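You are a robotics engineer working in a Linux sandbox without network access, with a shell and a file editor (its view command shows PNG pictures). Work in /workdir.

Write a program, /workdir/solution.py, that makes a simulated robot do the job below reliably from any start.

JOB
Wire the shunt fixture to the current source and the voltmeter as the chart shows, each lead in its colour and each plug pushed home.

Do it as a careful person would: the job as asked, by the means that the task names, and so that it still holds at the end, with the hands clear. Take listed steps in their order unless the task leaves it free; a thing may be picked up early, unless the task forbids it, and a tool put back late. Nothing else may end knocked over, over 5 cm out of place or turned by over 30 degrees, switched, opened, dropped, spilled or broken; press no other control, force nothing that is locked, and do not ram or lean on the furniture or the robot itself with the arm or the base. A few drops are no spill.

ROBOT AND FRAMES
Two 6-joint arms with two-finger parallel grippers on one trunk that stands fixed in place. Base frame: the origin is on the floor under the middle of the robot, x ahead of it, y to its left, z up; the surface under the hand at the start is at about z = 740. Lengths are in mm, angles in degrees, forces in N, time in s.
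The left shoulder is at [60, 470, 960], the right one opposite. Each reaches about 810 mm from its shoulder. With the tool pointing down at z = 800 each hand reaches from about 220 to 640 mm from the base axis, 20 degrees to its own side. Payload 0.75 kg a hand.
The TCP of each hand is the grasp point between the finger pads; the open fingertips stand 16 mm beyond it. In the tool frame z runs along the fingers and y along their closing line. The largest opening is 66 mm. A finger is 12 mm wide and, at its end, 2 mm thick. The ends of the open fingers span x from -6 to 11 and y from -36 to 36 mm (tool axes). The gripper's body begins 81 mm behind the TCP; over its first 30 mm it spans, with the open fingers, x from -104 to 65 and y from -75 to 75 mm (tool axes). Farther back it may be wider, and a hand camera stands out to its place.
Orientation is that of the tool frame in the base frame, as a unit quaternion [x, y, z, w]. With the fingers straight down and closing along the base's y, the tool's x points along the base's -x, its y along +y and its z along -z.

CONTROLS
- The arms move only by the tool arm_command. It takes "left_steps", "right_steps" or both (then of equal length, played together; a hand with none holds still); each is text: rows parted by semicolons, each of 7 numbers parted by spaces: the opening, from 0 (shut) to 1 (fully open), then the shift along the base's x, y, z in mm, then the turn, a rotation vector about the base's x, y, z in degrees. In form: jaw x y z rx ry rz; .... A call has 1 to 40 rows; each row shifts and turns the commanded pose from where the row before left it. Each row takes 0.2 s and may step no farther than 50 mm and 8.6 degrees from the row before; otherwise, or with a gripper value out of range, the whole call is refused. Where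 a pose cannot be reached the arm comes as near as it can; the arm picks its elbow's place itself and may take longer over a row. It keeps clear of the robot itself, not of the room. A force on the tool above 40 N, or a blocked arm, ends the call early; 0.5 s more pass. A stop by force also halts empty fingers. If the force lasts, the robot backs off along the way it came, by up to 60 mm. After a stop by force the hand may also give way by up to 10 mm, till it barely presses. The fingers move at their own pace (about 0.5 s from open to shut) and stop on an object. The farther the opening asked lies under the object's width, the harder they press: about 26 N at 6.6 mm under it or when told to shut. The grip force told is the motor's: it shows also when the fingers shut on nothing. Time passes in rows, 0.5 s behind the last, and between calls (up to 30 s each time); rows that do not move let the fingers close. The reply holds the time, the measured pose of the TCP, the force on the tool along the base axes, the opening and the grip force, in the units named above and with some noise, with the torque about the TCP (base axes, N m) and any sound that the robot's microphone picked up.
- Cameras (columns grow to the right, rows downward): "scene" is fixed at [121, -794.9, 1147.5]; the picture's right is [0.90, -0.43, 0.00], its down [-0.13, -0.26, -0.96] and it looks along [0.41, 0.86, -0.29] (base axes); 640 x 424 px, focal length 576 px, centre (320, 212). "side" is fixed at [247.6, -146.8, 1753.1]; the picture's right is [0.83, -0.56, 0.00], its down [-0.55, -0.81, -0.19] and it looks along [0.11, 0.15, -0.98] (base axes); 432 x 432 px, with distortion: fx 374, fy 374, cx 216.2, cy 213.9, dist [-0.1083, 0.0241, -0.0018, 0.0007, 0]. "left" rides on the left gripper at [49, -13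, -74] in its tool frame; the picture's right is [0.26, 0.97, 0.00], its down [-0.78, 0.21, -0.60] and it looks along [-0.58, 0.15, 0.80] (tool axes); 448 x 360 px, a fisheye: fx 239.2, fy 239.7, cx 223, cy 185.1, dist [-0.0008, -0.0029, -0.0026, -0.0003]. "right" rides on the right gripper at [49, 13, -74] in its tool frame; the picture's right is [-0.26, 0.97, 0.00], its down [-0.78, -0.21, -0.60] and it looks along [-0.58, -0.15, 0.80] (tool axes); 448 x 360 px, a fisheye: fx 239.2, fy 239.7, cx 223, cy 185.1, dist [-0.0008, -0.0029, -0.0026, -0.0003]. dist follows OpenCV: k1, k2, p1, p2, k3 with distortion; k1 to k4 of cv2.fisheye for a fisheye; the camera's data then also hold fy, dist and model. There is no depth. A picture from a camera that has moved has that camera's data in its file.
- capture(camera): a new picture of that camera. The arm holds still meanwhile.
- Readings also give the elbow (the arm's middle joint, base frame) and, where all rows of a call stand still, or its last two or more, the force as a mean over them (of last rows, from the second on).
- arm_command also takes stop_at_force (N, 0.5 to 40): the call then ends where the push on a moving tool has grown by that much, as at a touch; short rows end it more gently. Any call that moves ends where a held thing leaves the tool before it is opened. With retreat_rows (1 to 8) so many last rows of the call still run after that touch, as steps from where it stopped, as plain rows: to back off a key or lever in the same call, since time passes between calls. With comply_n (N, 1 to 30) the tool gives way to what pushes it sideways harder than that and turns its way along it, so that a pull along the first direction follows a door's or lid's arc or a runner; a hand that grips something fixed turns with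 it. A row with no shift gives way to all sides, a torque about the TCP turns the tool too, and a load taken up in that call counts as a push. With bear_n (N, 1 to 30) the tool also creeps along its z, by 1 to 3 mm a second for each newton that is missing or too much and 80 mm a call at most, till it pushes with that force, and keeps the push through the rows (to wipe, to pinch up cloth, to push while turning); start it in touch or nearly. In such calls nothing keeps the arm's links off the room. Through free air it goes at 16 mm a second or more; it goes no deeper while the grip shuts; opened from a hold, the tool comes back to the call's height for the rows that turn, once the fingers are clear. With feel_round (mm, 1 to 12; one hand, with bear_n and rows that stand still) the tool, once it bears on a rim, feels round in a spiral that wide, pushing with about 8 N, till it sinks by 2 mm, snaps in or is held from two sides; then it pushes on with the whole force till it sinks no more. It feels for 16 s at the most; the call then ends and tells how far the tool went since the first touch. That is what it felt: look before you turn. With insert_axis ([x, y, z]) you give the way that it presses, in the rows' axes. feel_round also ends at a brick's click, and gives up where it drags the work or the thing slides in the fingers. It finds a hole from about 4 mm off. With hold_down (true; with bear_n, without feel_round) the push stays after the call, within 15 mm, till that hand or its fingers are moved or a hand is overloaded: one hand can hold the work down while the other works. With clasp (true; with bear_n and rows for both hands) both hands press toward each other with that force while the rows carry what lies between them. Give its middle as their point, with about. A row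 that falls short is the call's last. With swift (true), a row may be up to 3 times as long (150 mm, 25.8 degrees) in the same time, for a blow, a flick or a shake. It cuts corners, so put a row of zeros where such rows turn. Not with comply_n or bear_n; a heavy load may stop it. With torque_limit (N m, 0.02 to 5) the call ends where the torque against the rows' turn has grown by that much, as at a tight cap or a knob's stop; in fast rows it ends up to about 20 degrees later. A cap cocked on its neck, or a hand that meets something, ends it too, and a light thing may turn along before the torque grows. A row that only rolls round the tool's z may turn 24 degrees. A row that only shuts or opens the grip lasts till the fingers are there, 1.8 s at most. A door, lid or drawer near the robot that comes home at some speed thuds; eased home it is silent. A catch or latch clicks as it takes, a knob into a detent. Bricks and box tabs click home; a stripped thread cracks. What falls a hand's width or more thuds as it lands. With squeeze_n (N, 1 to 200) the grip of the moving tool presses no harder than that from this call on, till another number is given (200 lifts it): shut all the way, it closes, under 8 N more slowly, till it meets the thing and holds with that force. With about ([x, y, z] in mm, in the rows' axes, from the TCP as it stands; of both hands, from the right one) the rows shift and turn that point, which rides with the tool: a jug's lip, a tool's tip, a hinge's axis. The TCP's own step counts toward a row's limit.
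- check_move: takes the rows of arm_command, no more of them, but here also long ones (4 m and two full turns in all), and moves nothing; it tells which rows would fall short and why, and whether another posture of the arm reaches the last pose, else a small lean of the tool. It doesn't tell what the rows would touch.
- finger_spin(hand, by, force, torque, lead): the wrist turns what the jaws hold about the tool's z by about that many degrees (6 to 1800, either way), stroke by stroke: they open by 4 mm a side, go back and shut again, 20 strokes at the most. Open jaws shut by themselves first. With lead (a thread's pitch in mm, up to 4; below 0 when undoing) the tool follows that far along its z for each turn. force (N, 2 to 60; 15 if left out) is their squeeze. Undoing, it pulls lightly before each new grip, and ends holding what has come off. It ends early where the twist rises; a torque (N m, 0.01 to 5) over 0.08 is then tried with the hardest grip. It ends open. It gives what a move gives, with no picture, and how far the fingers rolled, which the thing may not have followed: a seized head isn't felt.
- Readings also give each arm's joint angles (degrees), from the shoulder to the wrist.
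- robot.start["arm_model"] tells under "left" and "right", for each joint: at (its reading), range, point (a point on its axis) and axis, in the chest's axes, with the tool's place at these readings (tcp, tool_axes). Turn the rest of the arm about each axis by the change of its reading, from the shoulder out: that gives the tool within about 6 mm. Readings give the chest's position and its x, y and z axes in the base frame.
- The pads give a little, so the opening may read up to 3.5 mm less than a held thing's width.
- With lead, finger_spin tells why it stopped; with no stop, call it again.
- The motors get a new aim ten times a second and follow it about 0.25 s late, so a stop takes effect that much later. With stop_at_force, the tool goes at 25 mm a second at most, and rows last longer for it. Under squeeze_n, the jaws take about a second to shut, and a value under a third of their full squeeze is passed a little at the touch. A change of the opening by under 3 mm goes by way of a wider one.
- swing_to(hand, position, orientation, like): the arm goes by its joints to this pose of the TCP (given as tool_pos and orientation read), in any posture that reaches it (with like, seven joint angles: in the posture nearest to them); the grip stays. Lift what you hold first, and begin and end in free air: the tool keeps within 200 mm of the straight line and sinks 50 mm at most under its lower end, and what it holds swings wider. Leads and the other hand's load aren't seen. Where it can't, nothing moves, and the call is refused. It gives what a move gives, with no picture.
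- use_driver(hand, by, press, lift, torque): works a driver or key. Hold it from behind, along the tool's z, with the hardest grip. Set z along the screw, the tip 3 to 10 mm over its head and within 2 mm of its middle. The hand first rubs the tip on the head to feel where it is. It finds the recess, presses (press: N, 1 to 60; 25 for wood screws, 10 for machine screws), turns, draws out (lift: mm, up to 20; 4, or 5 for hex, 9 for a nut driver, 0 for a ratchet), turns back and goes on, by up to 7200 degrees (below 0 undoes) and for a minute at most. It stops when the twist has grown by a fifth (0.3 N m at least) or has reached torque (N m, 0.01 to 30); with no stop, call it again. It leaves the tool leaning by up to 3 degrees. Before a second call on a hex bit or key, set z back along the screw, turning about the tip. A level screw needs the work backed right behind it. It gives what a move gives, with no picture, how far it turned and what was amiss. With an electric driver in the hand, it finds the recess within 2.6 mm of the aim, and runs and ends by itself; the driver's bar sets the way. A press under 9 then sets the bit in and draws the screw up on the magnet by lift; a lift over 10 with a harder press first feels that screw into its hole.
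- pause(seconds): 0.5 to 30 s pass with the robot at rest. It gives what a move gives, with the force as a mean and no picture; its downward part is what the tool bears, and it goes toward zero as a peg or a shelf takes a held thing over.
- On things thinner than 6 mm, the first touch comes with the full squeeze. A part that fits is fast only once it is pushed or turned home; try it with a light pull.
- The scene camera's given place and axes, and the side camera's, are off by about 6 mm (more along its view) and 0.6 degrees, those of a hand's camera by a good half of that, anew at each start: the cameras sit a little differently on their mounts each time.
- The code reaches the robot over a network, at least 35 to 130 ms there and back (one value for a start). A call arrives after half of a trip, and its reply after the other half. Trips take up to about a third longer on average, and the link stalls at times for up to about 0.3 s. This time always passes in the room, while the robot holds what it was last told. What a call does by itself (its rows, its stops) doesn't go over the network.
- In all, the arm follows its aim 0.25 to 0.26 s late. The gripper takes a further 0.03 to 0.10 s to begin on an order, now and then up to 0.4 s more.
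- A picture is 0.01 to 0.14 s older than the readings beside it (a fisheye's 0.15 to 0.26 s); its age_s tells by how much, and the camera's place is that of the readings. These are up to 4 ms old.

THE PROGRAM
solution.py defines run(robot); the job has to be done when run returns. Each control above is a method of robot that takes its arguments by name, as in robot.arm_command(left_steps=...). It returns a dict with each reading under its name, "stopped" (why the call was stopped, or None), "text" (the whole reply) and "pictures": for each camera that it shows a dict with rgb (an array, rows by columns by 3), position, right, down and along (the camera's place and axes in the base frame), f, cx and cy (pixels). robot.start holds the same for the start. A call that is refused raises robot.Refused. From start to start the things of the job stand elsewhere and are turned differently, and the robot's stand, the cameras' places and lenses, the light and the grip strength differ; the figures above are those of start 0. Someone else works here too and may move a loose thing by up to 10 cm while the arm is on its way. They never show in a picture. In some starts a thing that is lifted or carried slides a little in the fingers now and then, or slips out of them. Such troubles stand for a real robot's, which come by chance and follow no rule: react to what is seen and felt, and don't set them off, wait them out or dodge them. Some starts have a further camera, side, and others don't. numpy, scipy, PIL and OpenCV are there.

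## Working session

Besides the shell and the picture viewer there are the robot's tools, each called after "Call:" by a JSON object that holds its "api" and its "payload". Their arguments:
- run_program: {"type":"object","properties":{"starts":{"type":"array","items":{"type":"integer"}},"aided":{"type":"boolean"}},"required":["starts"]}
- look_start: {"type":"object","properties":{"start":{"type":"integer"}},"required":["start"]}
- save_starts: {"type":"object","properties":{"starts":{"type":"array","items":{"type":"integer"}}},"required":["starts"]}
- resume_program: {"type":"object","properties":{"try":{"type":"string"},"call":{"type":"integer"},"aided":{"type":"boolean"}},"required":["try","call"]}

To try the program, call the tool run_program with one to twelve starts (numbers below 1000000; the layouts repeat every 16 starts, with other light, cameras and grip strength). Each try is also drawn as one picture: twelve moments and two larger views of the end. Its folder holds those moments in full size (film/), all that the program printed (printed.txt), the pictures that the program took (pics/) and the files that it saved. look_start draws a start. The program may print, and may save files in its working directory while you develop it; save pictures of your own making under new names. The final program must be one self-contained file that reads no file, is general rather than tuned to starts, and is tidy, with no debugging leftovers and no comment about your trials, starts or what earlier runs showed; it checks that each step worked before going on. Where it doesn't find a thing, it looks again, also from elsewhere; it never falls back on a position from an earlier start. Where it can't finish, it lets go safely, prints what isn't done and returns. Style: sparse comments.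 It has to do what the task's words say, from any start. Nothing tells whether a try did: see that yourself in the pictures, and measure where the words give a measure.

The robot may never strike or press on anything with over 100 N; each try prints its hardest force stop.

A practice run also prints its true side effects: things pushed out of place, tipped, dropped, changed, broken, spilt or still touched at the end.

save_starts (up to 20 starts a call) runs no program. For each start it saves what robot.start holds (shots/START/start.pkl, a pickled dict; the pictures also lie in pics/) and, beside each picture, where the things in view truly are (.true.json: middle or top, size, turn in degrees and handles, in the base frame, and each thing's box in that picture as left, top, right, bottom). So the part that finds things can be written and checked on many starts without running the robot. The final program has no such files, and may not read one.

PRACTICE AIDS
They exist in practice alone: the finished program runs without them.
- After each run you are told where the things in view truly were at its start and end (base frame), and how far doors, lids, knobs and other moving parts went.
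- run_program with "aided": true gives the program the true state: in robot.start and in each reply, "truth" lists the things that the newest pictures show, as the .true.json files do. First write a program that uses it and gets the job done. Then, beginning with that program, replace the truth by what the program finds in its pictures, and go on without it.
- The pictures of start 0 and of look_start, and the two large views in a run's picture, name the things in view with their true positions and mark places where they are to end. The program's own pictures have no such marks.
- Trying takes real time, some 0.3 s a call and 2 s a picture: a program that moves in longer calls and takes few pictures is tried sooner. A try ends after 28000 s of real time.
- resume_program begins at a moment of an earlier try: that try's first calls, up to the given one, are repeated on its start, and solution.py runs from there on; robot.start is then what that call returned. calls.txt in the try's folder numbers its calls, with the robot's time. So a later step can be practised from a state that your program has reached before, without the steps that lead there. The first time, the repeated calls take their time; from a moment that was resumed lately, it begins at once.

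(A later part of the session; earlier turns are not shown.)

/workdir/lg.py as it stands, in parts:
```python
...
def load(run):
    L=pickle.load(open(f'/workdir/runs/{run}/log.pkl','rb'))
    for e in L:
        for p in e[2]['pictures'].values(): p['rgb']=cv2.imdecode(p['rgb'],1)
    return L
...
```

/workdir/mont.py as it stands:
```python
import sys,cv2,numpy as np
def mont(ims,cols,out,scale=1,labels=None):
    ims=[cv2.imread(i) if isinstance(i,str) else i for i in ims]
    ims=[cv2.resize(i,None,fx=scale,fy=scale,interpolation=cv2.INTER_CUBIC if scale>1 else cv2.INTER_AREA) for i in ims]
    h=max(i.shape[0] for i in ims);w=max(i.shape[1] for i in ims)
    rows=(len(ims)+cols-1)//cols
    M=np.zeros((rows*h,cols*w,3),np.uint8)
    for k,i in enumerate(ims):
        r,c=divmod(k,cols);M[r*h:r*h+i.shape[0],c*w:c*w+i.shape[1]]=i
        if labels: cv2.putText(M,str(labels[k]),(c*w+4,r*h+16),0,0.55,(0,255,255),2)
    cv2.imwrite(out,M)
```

```bash
cd /workdir && ls runs | tail -20 && ls runs/009_start0 && grep -v "^[0-9]* \(held\|hover\|clearance\|loose\)" runs/009_start0/out.txt | cut -c1-230 | head -120
```

```text
002_start0
003_start0
003_start3
004_start0
005_start0
006_start0
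007_start0
008_start1
008_start12
008_start2
008_start4
008_start6
008_start9
009_start0
calls.txt
film
film.png
log.pkl
out.txt
pics
printed.txt
solution.py
5 mount left [-0.2  -2.31 -2.66] [-0.42 -0.11  0.04] 0.9852941
9 mount right [-2.89  2.69  4.6 ] [-0.11 -0.29  0.03] 0.9852941
14 find CURRENT SOURCE [249.58 134.69 986.04] 0.85596305
17 find SHUNT FIXTURE [ 251.07 -136.21  972.04] 0.0
17 find BENCH VOLTMETER [ 251.07 -136.21  972.04] 0.9138245
19 find SHUNT FIXTURE [254.42  15.57 973.  ] 0.9426749
21 track BENCH VOLTMETER 0.940788 [11.38 -2.3  -0.27] [ 1.77  1.11 -0.63]
23 track BENCH VOLTMETER 0.9405355 [-0.14  0.22 -0.76] [-0.01 -0.35 -0.2 ]
25 track SHUNT FIXTURE 0.96805364 [-0.01  0.6   0.8 ] [-0.04  0.13 -0.53]
27 track SHUNT FIXTURE 0.965127 [-0.47 -1.51 -0.02] [ 0.08 -0.06  0.34]
31 track CURRENT SOURCE 0.9235537 [-4.64  4.14 -1.2 ] [ 0.1  -0.05 -0.35]
34 track CURRENT SOURCE 0.9081415 [0.43 0.77 2.  ] [-0.05  0.52  0.02]
36 track SHUNT FIXTURE 0.0 [0. 0. 0.] [0. 0. 0.]
36 find SHUNT FIXTURE [310.92  32.65 850.79] 0.9593814
38 track SHUNT FIXTURE 0.9444175 [0.06 1.59 2.27] [-0.11  0.48 -0.31]
38 calibrated [0.77 0.56 0.73 0.93 1.05 0.74 0.6  0.51 1.15 0.37 1.15] [array([-0.79, -0.49,  0.51,  1.86,  1.32, -4.18]), array([-0.78, -0.32,  0.46,  2.65,  0.03,  1.13])] [(array([493.13, 152.28, 740.  ]), 4.1790399008388475), 
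41 track CURRENT SOURCE 0.856757 [ 1.87 -1.    2.08] [0.2  0.44 0.12]
45 track BENCH VOLTMETER 0.91663027 [ 0.2  -0.72 -0.25] [0.32 0.01 0.02]
45 options [('COM', 0.0, -3.8, 'r', 'r'), ('VOLTS', 0.0, -3.0, 'r', 'r'), ('MINUS', 0.0, -3.6, 'l', 'l'), ('B', 0.2, -1.6, 'r', 'r'), ('C', 0.2, -1.1, 'l', 'l'), ('PLUS', 0.5, -2.7, 'l', 'l'), ('A', 0.6, -1.4, 'r', 'r'), ('D', 2.0
45 ===== D [435.6  119.92 745.48  -3.1   -5.81] left right
55 down [ 0.16 -0.38  1.27] 23.8 [-8.18  7.75  8.63]
56 down [ 0.15 -1.29  1.25] 22.3 [-6.05  4.03 15.4 ]
57 grip [ 0.62 -2.17  1.43] 11.3
61 lay [362.   -94.   746.05   0.     0.  ] -12.0 [ 0.85  0.92 -0.08] 11.3
76 down [-0.53  0.12  0.37] 23.3 [-2.95 -2.98 10.31]
77 grip [-0.53  0.26  0.33] 10.8
80 track SHUNT FIXTURE 0.90224195 [ 1.63 -0.65 -1.06] [ 0.21 -0.15 -0.03]
80 approach 85 roll 0.0 miss [-82.65  -1.25  16.74] axis [ 1.   -0.01 -0.04] mouth [-1.84  0.43  0.65] T [-114.    -1.    18.9] yaw 0 tilt 89 box [553.0, -10.0]
82 track SHUNT FIXTURE 0.853618 [-0.2  -1.08  0.35] [0.22 0.31 0.43]
82 approach 26 roll 0.0 miss [-28.9   -2.9   -3.45] axis [ 1.   -0.   -0.02] mouth [ 0.44 -0.13  0.39] T [-58.   -3.   -2.1] yaw 0 tilt 91 box [553.0, -10.0]
84 track SHUNT FIXTURE 0.9322821 [-0.24  0.56 -0.16] [-0.06  0.11 -0.13]
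84 approach 11 roll 0.0 miss [-9.71  0.51  0.13] axis [ 1.  0. -0.] mouth [ 0.39 -0.24  0.35] T [-39.    0.    0.9] yaw 1 tilt 92 box [553.0, -10.0]
86 track SHUNT FIXTURE 0.92675954 [-0.2   0.23  0.15] [ 0.01  0.23 -0.1 ]
86 approach 3 roll 0.0 miss [-3.75  1.06 -0.67] axis [ 1.    0.01 -0.  ] mouth [ 0.48 -0.04  0.28] T [-33.    1.   -0.1] yaw 1 tilt 93 box [553.0, -10.0]
89 track SHUNT FIXTURE 0.9289463 [-0.11  0.14  0.23] [-0.09  0.35 -0.12]
89 approach 3 roll 0.0 miss [-3.08 -2.28 -0.88] axis [ 1.   -0.01 -0.  ] mouth [0.5  0.18 0.4 ] T [-32.   -2.   -0.1] yaw 0 tilt 93 box [553.0, -10.0]
92 track SHUNT FIXTURE 0.9259506 [-0.11  0.69  0.4 ] [-0.14  0.39 -0.19]
92 approach 3 roll 0.0 miss [-3.57 -0.67  0.11] axis [1.   0.   0.01] mouth [ 0.57 -0.17  0.3 ] T [-33.   -1.    0.9] yaw 1 tilt 93 box [553.0, -10.0]
93 push F 0.0 [-2.68 -1.09 -0.74] [ 1. -0. -0.] [-7.41 -9.44  1.85] T [-32.   -1.   -0.1] yaw 0 tilt 92 box [553.0, -10.0] []
94 push F 0.9 [ 0.81 -3.08 -0.53] [ 1. -0. -0.] [-7.04 -9.17  2.15] T [-28.   -3.   -0.1] yaw 0 tilt 92 box [553.0, -10.0] []
95 push F 0.0 [ 2.   -1.19 -1.1 ] [ 1. -0. -0.] [-8.05 -9.71  1.57] T [-27.   -1.   -0.1] yaw 0 tilt 92 box [553.0, -10.0] []
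96 push F 0.5 [ 2.21 -0.71 -1.  ] [ 1. -0. -0.] [-8.85 -9.95  1.22] T [-27.    0.   -0.1] yaw 0 tilt 92 box [553.0, -10.0] []
97 push F 2.4 [ 2.48 -0.65 -1.16] [ 1.    0.   -0.01] [-6.74 -5.16  1.58] T [-27.    0.   -0.1] yaw 1 tilt 92 box [553.0, -10.0] []
98 push F 4.2 [ 3.63 -0.44 -1.48] [ 1.  0. -0.] [-8.06 -5.23  0.25] T [-25.    0.   -1.1] yaw 1 tilt 92 box [553.0, -10.0] []
99 push F 4.8 [ 4.76 -0.59 -1.41] [ 1.    0.01 -0.  ] [-10.55  -7.79   0.68] T [-24.    0.   -1.1] yaw 1 tilt 92 box [553.0, -10.0] []
100 push F 5.3 [ 5.16 -0.66 -1.31] [ 1.    0.01 -0.  ] [-11.44  -7.39   0.04] T [-24.   -1.   -1.1] yaw 1 tilt 92 box [553.0, -10.0] []
101 push F 7.0 [ 8.28 -0.49 -1.7 ] [ 1.  0. -0.] [-13.7   -9.56  -0.26] T [-21.    0.   -1.1] yaw 1 tilt 92 box [553.0, -10.0] []
102 push F 5.5 [ 9.03 -0.48 -1.68] [ 1.  0. -0.] [-12.14  -7.58   1.18] T [-20.    0.   -1.1] yaw 1 tilt 92 box [553.0, -10.0] []
103 push F 6.6 [ 9.66 -0.46 -1.61] [ 1.    0.   -0.01] [-16.05 -10.74   1.69] T [-19.    0.   -1.1] yaw 1 tilt 91 box [553.0, -10.0] []
104 push F 7.9 [ 9.79 -0.55 -1.55] [ 1.    0.   -0.01] [-13.87  -7.33   1.51] T [-19.    0.   -1.1] yaw 1 tilt 91 box [553.0, -10.0] []
105 push F 9.9 [10.65 -0.64 -1.82] [ 1.    0.   -0.01] [-19.87 -12.1    1.61] T [-18.    0.   -1.1] yaw 1 tilt 91 box [553.0, -10.0] []
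106 push F 10.9 [13.21 -0.58 -1.54] [ 1.    0.   -0.01] [-14.2   -4.35   1.48] T [-16.    0.   -1.1] yaw 1 tilt 91 box [553.0, -10.0] []
107 push F 9.4 [14.94 -0.69 -1.46] [ 1.  0. -0.] [-17.81 -10.68   1.58] T [-14.    0.   -1.1] yaw 1 tilt 91 box [553.0, -10.0] ['heard: snap']
108 push F 9.0 [15.3  -0.65 -1.55] [ 1.   -0.   -0.01] [-19.78 -11.88   2.21] T [-14.    0.   -0.1] yaw 0 tilt 91 box [553.0, -10.0] []
109 push F 10.7 [15.64 -0.78 -1.43] [ 1.   -0.   -0.01] [-23.11 -13.12   3.24] T [-13.    0.   -0.1] yaw 0 tilt 91 box [553.0, -10.0] []
110 push F 12.4 [15.96 -0.75 -1.42] [ 1.   -0.   -0.01] [-21.26  -9.75   3.81] T [-13.    0.   -0.1] yaw 0 tilt 91 box [553.0, -10.0] []
111 push F 14.0 [18.32 -1.6  -0.95] [ 1.  0. -0.] [-24.3  -12.67   3.85] T [-14.    0.2  -0.1] yaw -1 tilt 90 box [555.0, -10.0] []
112 push F 12.7 [19.49 -2.28 -0.87] [ 1. -0. -0.] [-25.7  -15.07   4.59] T [-14.    0.4  -0.1] yaw -2 tilt 90 box [555.0, -10.0] []
113 push F 13.2 [20.68 -2.57 -0.89] [ 1.   -0.01 -0.  ] [-25.5  -13.99   5.2 ] T [-14.    0.4  -0.1] yaw -2 tilt 91 box [556.0, -10.0] []
114 push F 13.7 [23.79 -3.59 -1.06] [ 1.  0. -0.] [-25.14 -13.27   4.24] T [-14.    0.5  -0.1] yaw -2 tilt 91 box [558.0, -10.0] []
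115 push F 12.2 [24.03 -3.53 -1.18] [ 1.   -0.   -0.01] [-27.76 -16.67   5.8 ] T [-14.    0.5  -0.1] yaw -2 tilt 90 box [558.0, -10.0] []
116 push F 14.0 [32.3  -6.68 -0.8 ] [ 1.    0.01 -0.  ] [-20.12  -9.48   1.06] T [-14.2   0.9  -0.1] yaw -4 tilt 90 box [563.0, -11.0] []
117 push F 12.5 [38.33 -6.65 -0.76] [ 1.  0. -0.] [-23.65 -14.44   3.7 ] T [-14.2   3.1  -0.1] yaw -6 tilt 91 box [567.0, -10.0] []
118 push F 11.0 [43.98 -6.95 -1.25] [ 1.    0.01 -0.  ] [-20.51 -11.51   4.69] T [-13.4   2.   -0.1] yaw -6 tilt 91 box [570.0, -9.0] []
119 push F 9.5 [48.97 -6.37 -1.74] [ 1.    0.01 -0.01] [-24.29 -16.54   5.15] T [-14.6   2.2  -1.1] yaw -7 tilt 91 box [574.0, -7.0] []
120 push F 8.0 [51.47 -5.48 -2.16] [ 1.    0.01 -0.01] [-25.06 -17.9    7.15] T [-14.5   3.3  -1.1] yaw -8 tilt 92 box [576.0, -6.0] []
121 push F 6.5 [51.49 -5.1  -2.34] [ 1.    0.01 -0.01] [-26.57 -20.32   9.01] T [-14.5   3.3  -1.1] yaw -8 tilt 92 box [576.0, -6.0] []
122 push F 8.5 [54.33 -4.77 -2.6 ] [ 1.    0.01 -0.01] [-24.86 -17.54   6.11] T [-14.7   2.3  -1.1] yaw -8 tilt 92 box [578.0, -5.0] []
124 unloaded 54.15119080062436 [-9.34 -9.58  4.86] T [-14.7   2.3  -1.1] yaw -6 tilt 92 box [578.0, -5.0]
125 released T [-14.1   0.1  -0.1] yaw -2 tilt 91 box [578.0, -5.0]
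128 track SHUNT FIXTURE 0.0 [0. 0. 0.] [0. 0. 0.]
131 track BENCH VOLTMETER 0.91215634 [ 4.16 17.01 -0.12] [ 0.15  0.03 -3.13]
134 track CURRENT SOURCE 0.86647534 [ 1.32 -1.92  2.02] [0.3  0.42 0.09]
134 options [('COM', 0.0, -3.8, 'r', 'r'), ('VOLTS', 0.0, -3.0, 'r', 'r'), ('MINUS', 0.0, -4.1, 'l', 'l'), ('B', 0.2, -1.4, 'r', 'r'), ('C', 0.2, -0.7, 'l', 'l'), ('A', 0.6, -1.4, 'r', 'r'), ('PLUS', 2.0, -3.8, 'r', 'l')]
134 ===== PLUS [430.96 -54.88 745.8   -4.72  -1.94] right left
142 down [-0.14  0.41  0.33] 23.0 [-3.39 -4.63  5.24]
143 grip [-0.02  0.39  0.33] 11.1
147 lay [410.    68.   746.05   0.     0.  ] 12.0 [ 0.28  1.9  -0.22] 11.1
159 down [ 0.02 -1.43  1.17] 23.3 [ 0.15 -1.56  4.63]
160 down [-0.07 -1.31  1.27] 22.5 [-4.8   5.96  5.04]
161 grip [-0.62 -0.15  1.2 ] 11.2
164 track CURRENT SOURCE 0.9298518 [-0.72  0.83 -0.71] [-0.04 -0.07 -0.19]
164 approach 85 roll 0.0 miss [-84.97  -0.45  19.46] axis [ 1.    0.01 -0.  ] mouth [ 0.57 -0.1   0.5 ] T [-116.1   -0.2   20.9] yaw 0 tilt 90 box [554.0, 153.0]
166 track CURRENT SOURCE 0.94693595 [-0.26  1.12 -0.15] [ 0.09  0.35 -0.04]
166 approach 26 roll 0.0 miss [-26.89   3.2   -3.88] axis [ 1.    0.   -0.01] mouth [ 0.75 -1.1   0.94] T [-57.7   2.8  -2.1] yaw -1 tilt 89 box [554.0, 153.0]
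168 track CURRENT SOURCE 0.93873197 [-0.84  1.99 -1.14] [ 0.15 -0.02 -0.46]
168 approach 11 roll 0.0 miss [-10.75   0.46  -0.09] axis [ 1.  0. -0.] mouth [ 0.79 -1.2   1.07] T [-41.9  -0.3   1.9] yaw -1 tilt 90 box [554.0, 153.0]
170 track CURRENT SOURCE 0.935821 [-0.73  1.64 -1.37] [ 0.1  -0.03 -0.32]
170 approach 3 roll 0.0 miss [-3.17  0.2  -0.75] axis [1. 0. 0.] mouth [ 0.69 -1.12  1.28] T [-33.9   0.1   0.9] yaw -1 tilt 90 box [554.0, 153.0]
173 track CURRENT SOURCE 0.93424636 [-0.73  1.69 -1.33] [ 0.1  -0.11 -0.32]
173 approach 3 roll 0.0 miss [-5.32  0.37 -0.59] axis [ 1.   -0.01 -0.  ] mouth [ 0.6  -1.16  1.1 ] T [-35.9   0.2   0.9] yaw -1 tilt 90 box [554.0, 153.0]
174 push F 0.0 [-3.4  -0.23 -0.89] [ 1.  0. -0.] [-6.74  7.13  1.73] T [-33.9  -0.9   0.9] yaw -1 tilt 90 box [554.0, 153.0] []
175 push F 0.0 [-2.48  0.2  -0.69] [ 1. -0. -0.] [-7.37  7.41  1.73] T [-32.9   0.    0.9] yaw -1 tilt 90 box [554.0, 153.0] []
176 push F 0.9 [2.24 2.48 0.26] [ 1.  0. -0.] [-7.22  7.49  1.96] T [-28.7   2.8   1.9] yaw -1 tilt 90 box [554.0, 153.0] []
177 push F 0.0 [ 3.97  1.24 -0.64] [ 1.  0. -0.] [-7.61  7.45  1.77] T [-26.8   0.6   0.9] yaw -1 tilt 90 box [554.0, 153.0] []
178 push F 0.0 [ 4.35  0.84 -0.84] [ 1. -0. -0.] [-7.88  7.57  1.83] T [-26.8   0.6   0.9] yaw -1 tilt 90 box [554.0, 153.0] []
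179 push F 1.7 [ 6.23  0.46 -1.36] [ 1. -0. -0.] [-7.59  6.01  1.21] T [-24.8   0.5  -0.1] yaw -1 tilt 89 box [554.0, 153.0] []
180 push F 1.1 [ 6.47  0.54 -1.3 ] [ 1.  0. -0.] [-6.49  3.88  2.35] T [-24.8   0.5  -0.1] yaw -1 tilt 89 box [554.0, 153.0] []
181 push F 3.0 [ 6.94  0.67 -1.26] [ 1. -0. -0.] [-10.35   7.1    1.35] T [-23.8   0.4  -0.1] yaw -1 tilt 89 box [554.0, 153.0] []
182 push F 4.5 [ 9.53  0.55 -1.3 ] [ 1.  0. -0.] [-10.91   6.99   1.82] T [-21.8   0.3  -0.1] yaw 0 tilt 89 box [554.0, 153.0] []
183 push F 3.0 [10.11  0.5  -1.27] [ 1. -0. -0.] [-10.01   6.68   2.9 ] T [-20.8   0.2  -0.1] yaw -1 tilt 89 box [554.0, 153.0] []
184 push F 4.4 [10.51  0.57 -1.27] [ 1. -0. -0.] [-11.18   6.29   2.4 ] T [-20.8   0.2  -0.1] yaw -1 tilt 89 box [554.0, 153.0] []
185 push F 6.1 [11.63  0.63 -1.01] [ 1.  0. -0.] [-15.91   9.52   3.24] T [-18.8   0.1  -0.1] yaw 0 tilt 89 box [554.0, 153.0] []
186 push F 6.6 [11.83  0.62 -1.01] [ 1.  0. -0.] [-14.8    6.97   4.07] T [-18.8   0.1  -0.1] yaw 0 tilt 89 box [554.0, 153.0] []
187 push F 8.6 [12.52  0.7  -1.21] [ 1.  0. -0.] [-17.91   8.66   3.22] T [-18.8   0.1  -0.1] yaw 0 tilt 89 box [554.0, 153.0] []
188 push F 9.8 [15.15  0.74 -1.46] [ 1.    0.01 -0.  ] [-15.83   5.35   2.2 ] T [-15.8  -0.2  -0.1] yaw 0 tilt 89 box [554.0, 153.0] []
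189 push F 8.3 [16.85  0.57 -1.26] [ 1.  0. -0.] [-15.47   6.4    2.53] T [-13.8  -0.3  -0.1] yaw 0 tilt 89 box [554.0, 153.0] ['heard: snap']
190 push F 8.0 [17.2   0.57 -1.42] [ 1.  0. -0.] [-20.02  10.     3.72] T [-13.8  -0.3  -0.1] yaw 0 tilt 89 box [554.0, 153.0] []
191 push F 9.7 [17.24  0.54 -1.38] [ 1.    0.01 -0.01] [-22.28  10.54   4.07] T [-13.8  -0.3  -0.1] yaw 0 tilt 89 box [554.0, 153.0] []
192 push F 11.7 [17.53  0.62 -1.58] [ 1.    0.01 -0.01] [-24.78  10.01   4.16] T [-13.8  -0.3  -0.1] yaw 0 tilt 90 box [554.0, 153.0] []
193 push F 13.6 [17.93  0.28 -1.58] [ 1.    0.01 -0.01] [-22.14   6.23   3.21] T [-13.8  -0.3  -0.1] yaw 0 tilt 90 box [554.0, 153.0] []
194 push F 14.0 [19.03 -0.49 -1.52] [ 1.  0. -0.] [-23.17   7.07   1.81] T [-14.6  -0.1  -0.1] yaw -1 tilt 90 box [555.0, 153.0] []
195 push F 14.0 [19.39 -1.23 -1.42] [ 1.  0. -0.] [-22.96   6.81   1.16] T [-13.5   0.8  -0.1] yaw -1 tilt 90 box [555.0, 152.0] []
196 push F 14.0 [20.25 -2.04 -1.53] [ 1.  0. -0.] [-22.72   6.88   0.51] T [-14.2   1.   -0.1] yaw -2 tilt 89 box [556.0, 152.0] []
197 push F 14.0 [21.07 -2.35 -1.17] [ 1.  0. -0.] [-23.44   6.76   0.18] T [-13.4  -0.1  -0.1] yaw -2 tilt 89 box [556.0, 152.0] []
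198 push F 14.0 [21.91 -3.3  -0.97] [ 1.  0. -0.] [-23.14   7.17  -0.12] T [-14.    1.1  -0.1] yaw -3 tilt 89 box [557.0, 152.0] []
199 push F 14.0 [22.66 -3.97 -1.07] [ 1.  0. -0.] [-23.23   6.75   0.19] T [-14.    1.1  -0.1] yaw -3 tilt 89 box [557.0, 151.0] []
200 push F 14.0 [22.76 -4.08 -1.07] [ 1.  0. -0.] [-23.4    6.15   1.17] T [-14.    1.1  -0.1] yaw -3 tilt 89 box [557.0, 151.0] []
201 push F 14.0 [22.85 -4.02 -1.08] [ 1.  0. -0.] [-22.72   5.72   0.5 ] T [-13.    1.   -0.1] yaw -3 tilt 89 box [557.0, 151.0] []
203 unloaded 22.879336394443985 [-7.29  5.74  4.9 ] T [-13.    1.   -0.1] yaw -2 tilt 89 box [557.0, 151.0]
```

View /workdir/start0/pics/000_side.png

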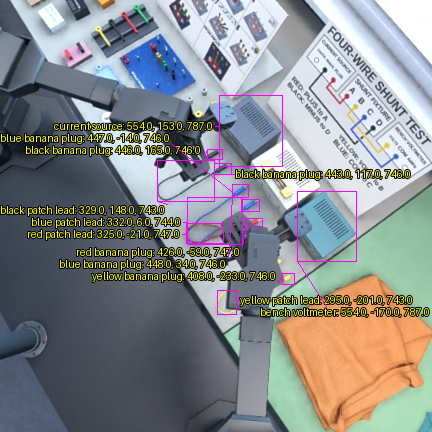

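View /workdir/runs/009_start0/film.png

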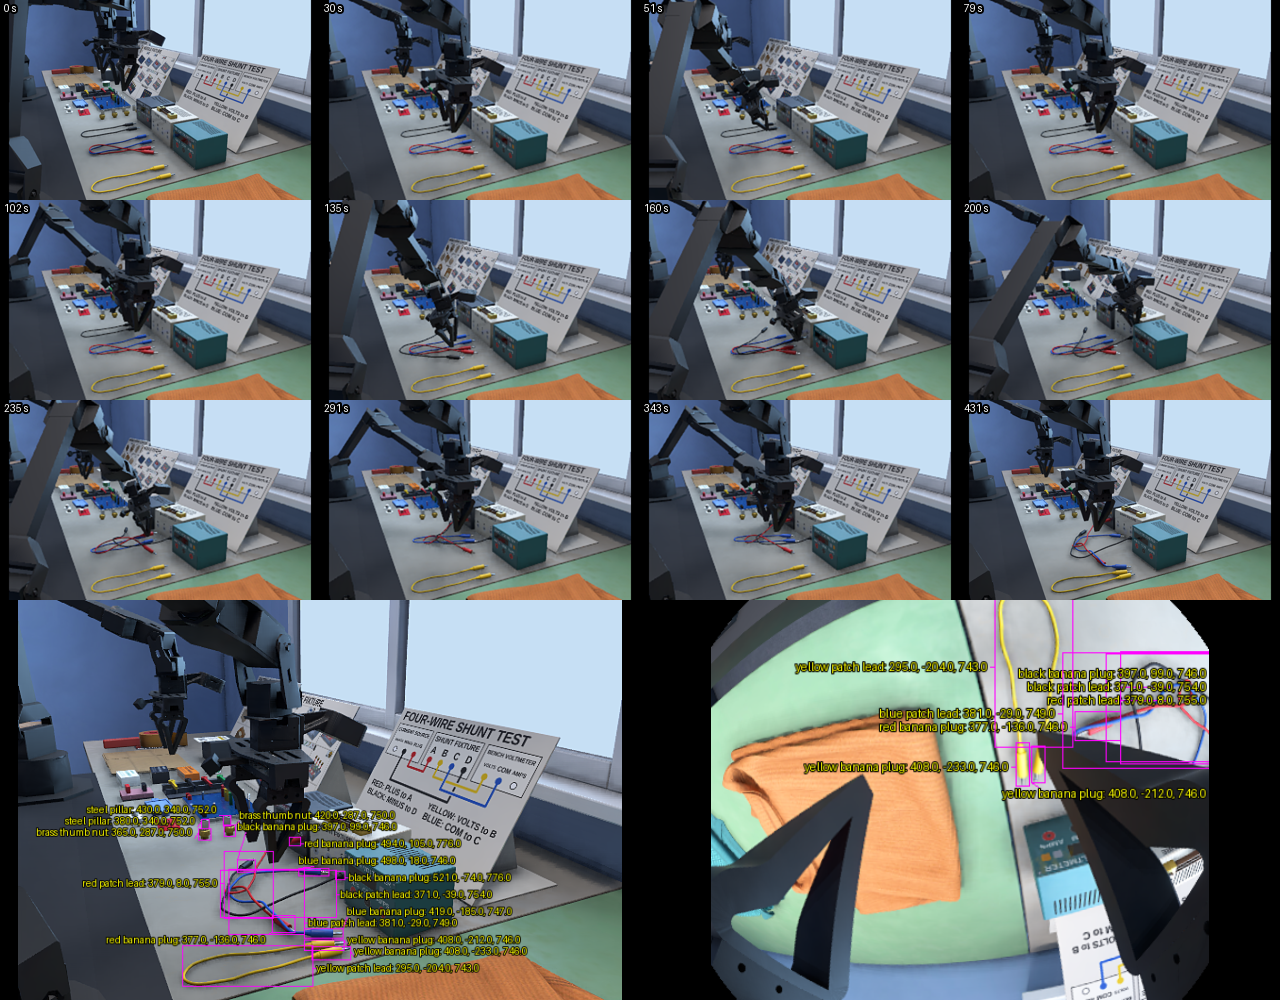

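```bash
cd /workdir && grep -v "^[0-9]* \(held\|hover\|clearance\|loose\)" runs/009_start0/out.txt | cut -c1-200 | sed -n '121,200p' | grep -v "push F" ; grep "push F" runs/009_start0/out.txt | sed -n '59,100p' | cut -c1-170; cat shw.py lg.py
```

```text
204 released T [-13.1   0.   -0.1] yaw -1 tilt 90 box [557.0, 151.0]
207 track CURRENT SOURCE 0.0 [0. 0. 0.] [0. 0. 0.]
210 track CURRENT SOURCE 0.8294082 [-1.29 18.47  2.65] [ 0.2   0.45 -3.34]
210 find CURRENT SOURCE [248.16 138.37 979.86] 0.8362345
213 track BENCH VOLTMETER 0.911466 [-0.45 -0.33 -0.56] [0.11 0.07 0.08]
213 options [('VOLTS', 0.0, -3.0, 'r', 'r'), ('B', 0.2, -1.1, 'r', 'r'), ('MINUS', 0.3, -4.5, 'l', 'l'), ('A', 0.6, -2.2, 'r', 'r'), ('COM', 0.7, -3.9, 'r', 'r')]
213 ===== MINUS [448.58 181.27 745.71  56.52  -5.53] left left
223 down [1.29 0.2  1.47] 23.3 [-2.22  1.66  6.06]
224 down [1.27 0.09 1.29] 22.9 [-6.13  7.05  9.8 ]
225 grip [-0.78  0.74  1.03] 11.3
228 track CURRENT SOURCE 0.9056295 [-2.55  7.61 -0.83] [ 0.33 -0.01 -0.9 ]
228 approach 85 roll 0.0 miss [-84.49   5.01  19.64] axis [1.   0.01 0.03] mouth [ 2.73 -4.91  0.74] T [-116.9   11.    21.9] yaw -2 tilt 92 box [557.0, 151.0]
230 track CURRENT SOURCE 0.9321896 [-3.66  6.8   0.47] [ 0.13  0.55 -0.61]
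230 approach 26 roll 0.0 miss [-30.52   3.23  -5.3 ] axis [ 1.   -0.01 -0.01] mouth [ 4.61 -5.22  0.8 ] T [-61.    7.2  -3.1] yaw -4 tilt 90 box [557.0, 151.0]
232 track CURRENT SOURCE 0.6090015 [-2.09 -2.95 -1.39] [-0.27  0.08 -0.48]
232 approach 11 roll 0.0 miss [-9.56 -9.9  -1.69] axis [1. 0. 0.] mouth [1.7  4.38 1.67] T [-42.4   2.9   0.9] yaw -3 tilt 90 box [557.0, 151.0]
234 track CURRENT SOURCE 0.57860625 [-3.98  0.39 -0.96] [-0.97 -0.18  0.36]
234 SETBACK socket MINUS is not where it was
238 lay [407.94 152.76 746.05   0.     0.  ] 0.0 [0.9  0.38 1.56] 11.2
243 track CURRENT SOURCE 0.8411371 [-0.5  18.55  2.44] [ 0.22  0.53 -3.27]
243 find CURRENT SOURCE [249.71 135.23 986.2 ] 0.84453404
246 track BENCH VOLTMETER 0.9141627 [ 0.4 -0.  -0.3] [ 0.08 -0.   -0.15]
246 options [('VOLTS', 0.0, -3.0, 'r', 'r'), ('MINUS', 0.0, -2.6, 'l', 'l'), ('B', 0.2, -1.1, 'r', 'r'), ('A', 0.6, -2.2, 'r', 'r'), ('COM', 0.7, -3.9, 'r', 'r')]
246 ===== COM [455.7   -8.88 745.78 -28.62  -4.65] right right
254 down [0.82 0.33 1.41] 23.1 [1.41 1.81 3.01]
255 down [ 0.69 -0.11  0.23] 23.1 [ -7.81 -11.78   4.19]
256 grip [ 0.59 -0.12 -0.07] 10.8
260 track BENCH VOLTMETER 0.9388738 [-0.7  -1.15 -1.44] [-0.02 -0.39  0.31]
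260 approach 85 roll 0.0 miss [-87.29  -1.19  14.08] axis [ 1.   -0.02  0.01] mouth [0.07 0.17 0.17] T [-116.4   -0.    13.9] yaw -1 tilt 93 box [551.0, -172.0]
262 track BENCH VOLTMETER 0.93877614 [-0.11  0.03 -0.93] [ 0.24 -0.26 -0.23]
262 approach 26 roll 0.0 miss [-27.96  -0.51  -3.01] axis [ 1.  0. -0.] mouth [-0.13  0.21  0.42] T [-57.3  -0.2  -2.1] yaw 0 tilt 92 box [551.0, -172.0]
264 track BENCH VOLTMETER 0.93397516 [-0.18 -0.04 -0.87] [ 0.15 -0.11 -0.2 ]
264 approach 11 roll 0.0 miss [-11.16  -0.46  -0.24] axis [1.   0.01 0.  ] mouth [0.08 0.25 0.7 ] T [-40.3  -0.4   0.9] yaw 0 tilt 92 box [551.0, -172.0]
266 track BENCH VOLTMETER 0.93251145 [-0.2  -0.12 -0.65] [ 0.04 -0.1  -0.11]
266 approach 3 roll 0.0 miss [-3.96  0.96 -0.15] axis [ 1. -0.  0.] mouth [0.09 0.28 0.48] T [-33.1   1.2   0.9] yaw 0 tilt 92 box [551.0, -172.0]
269 track BENCH VOLTMETER 0.9241461 [-0.03 -0.12 -0.46] [ 0.22  0.   -0.1 ]
269 approach 3 roll 0.0 miss [-5.46 -1.09 -3.42] axis [ 1.  0. -0.] mouth [0.05 0.05 0.51] T [-34.3  -0.8  -3.1] yaw 0 tilt 92 box [551.0, -172.0]
272 track BENCH VOLTMETER 0.92563117 [-0.35 -0.28 -0.91] [ 0.12 -0.25 -0.01]
272 approach 3 roll 0.0 miss [-5.11 -0.35 -2.86] axis [ 1.    0.   -0.01] mouth [0.06 0.16 0.5 ] T [-34.2   0.2  -2.1] yaw 0 tilt 91 box [551.0, -172.0]
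272 SETBACK the pin does not come to socket COM
276 lay [ 407.61 -176.15  746.05    0.      0.  ] 0.0 [-0.35  5.1   2.08] 10.9
282 real 766.3407702445984 cpu 64.572021258 pictures 52
from lg import *
L=load(sys.argv[1]);idx=[int(a) for a in sys.argv[4:]];ims=[];lab=[]
for i in idx:
    while not L[i][2]['pictures'] or i==0: i+=1
    ims.append(list(L[i][2]['pictures'].values())[0]['rgb'][::-1,::-1,::-1].copy());lab.append(i)
mont(ims,int(sys.argv[2]),'v/a.png',float(sys.argv[3]),lab)
import pickle,glob,sys,time
exec(''.join(open(f).read() for f in sorted(glob.glob('/workdir/src/[a-y]*.py'))))
from mont import mont
from types import SimpleNamespace as NS
np.set_printoptions(precision=2, suppress=True, linewidth=220, legacy='1.25')
def load(run):
    L=pickle.load(open(f'/workdir/runs/{run}/log.pkl','rb'))
    for e in L:
        for p in e[2]['pictures'].values(): p['rgb']=cv2.imdecode(p['rgb'],1)
    return L
def joints(L,s):
    a=Arm(NS(start=L[0][2]),s);p,R=a.pose;out=[];qa=a.q
    for i,(n,kw,o) in enumerate(L):
        if n=='arm_command' and s+'_steps' in kw:
            rows=np.array([r.split() for r in kw[s+'_steps'].split(';')],float)
            for r in rows: p=p+r[1:4];R=turn(r[4:])@R
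            q0=a.q;a.read(o);qa0=qa;qa=a.chain.inverse(p,R,a.q);out.append((i,a.q,a.q-q0,qa-a.q,qa-qa0))
    return out
```

```bash
cd /workdir && cat > t30.py <<'E'
from lg import *
L=load('009_start0')
o=L[107][2]
print({k:(v if k not in('pictures','truth','text') else '..') for k,v in o.items()})
print([ (i,e[2].get('heard')) for i,e in enumerate(L) if e[2].get('heard')])
print([ (i,e[2].get('stopped')) for i,e in enumerate(L) if e[2].get('stopped')])
print(L[0][2]['arm_model']['left']['range'])
for t in L[282][2]['truth'][:3]: print(t)
print([ (i,round(e[2]['t'],1)) for i,e in enumerate(L)][38:80])
E
python3 t30.py; cat runs/009_start0/printed.txt | head; free -m
```

```text
{'stopped': None, 'text': '..', 't': 176.7, 'left_tool_pos': [305.7, 278.5, 943.7], 'left_orientation': [-0.022, 1.0, 0.012, 0.011], 'left_wrist_force': [-0.7, 0.3, 0.4], 'left_mean force': [-0.44, 0.19, 0.53], 'left_torque': [-0.02, 0.03, 0.03], 'left_finger_gap': 66.1, 'left_grasp_force': 0.0, 'left_joint angles': [39.1, -4.3, 0.0, 118.0, -2.0, 66.4, 42.4], 'left_elbow': [89.5, 447.9, 1264.9], 'right_tool_pos': [475.4, -61.6, 788.6], 'right_orientation': [-0.037, 0.98, -0.012, 0.193], 'right_wrist_force': [-18.1, -11.5, 1.7], 'right_mean force': [-17.81, -10.68, 1.58], 'right_torque': [0.01, 0.07, 0.09], 'right_finger_gap': 10.8, 'right_grasp_force': 26.0, 'right_joint angles': [50.4, 49.2, 0.0, 68.0, -22.7, 50.9, 58.6], 'right_elbow': [230.3, -264.3, 1111.1], "right joints allow a turn about the tool's z of": [110.0, -230.0], 'chest position': [-0.4, 0.1, 959.9], 'chest axes': [[1.0, 0.0, 0.0002], [0.0, 1.0, 0.0], [-0.0002, 0.0, 1.0]], 'heard': 'snap', 'truth': '..', 'pictures': '..'}
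[(107, 'snap'), (189, 'snap')]
[]
[[-175.0, 175.0], [-104.0, 70.0], [0.0, 0.0], [2.0, 178.0], [-175.0, 175.0], [-105.0, 126.0], [-175.0, 175.0]]
{'name': 'red patch lead', 'centre': [379.0, 8.0, 755.0], 'corners': [[449.0, 97.0, 776.0], [371.0, -111.0, 746.0], [371.0, -111.0, 746.0], [468.0, 101.0, 776.0]], 'top_z': 776.0}
{'name': 'red banana plug', 'centre': [494.0, 105.0, 776.0], 'size': [12.0, 12.0, 56.0], 'yaw': 98.0, 'tilt': 90, 'foot_top_z': [769.0, 783.0]}
{'name': 'red banana plug', 'centre': [377.0, -136.0, 746.0], 'size': [12.0, 12.0, 56.0], 'yaw': 13.0, 'tilt': 90, 'foot_top_z': [739.0, 754.0]}
Trying again: socket MINUS is not where it was
Trying again: the pin does not come to socket COM
               total        used        free      shared  buff/cache   available
Mem:            3987         377        3533          13         294        3609
Swap:              0           0           0Traceback (most recent call last):
  File "/workdir/t30.py", line 9, in <module>
    print([ (i,round(e[2]['t'],1)) for i,e in enumerate(L)][38:80])
                     ~~~~^^^^^
KeyError: 't'
```

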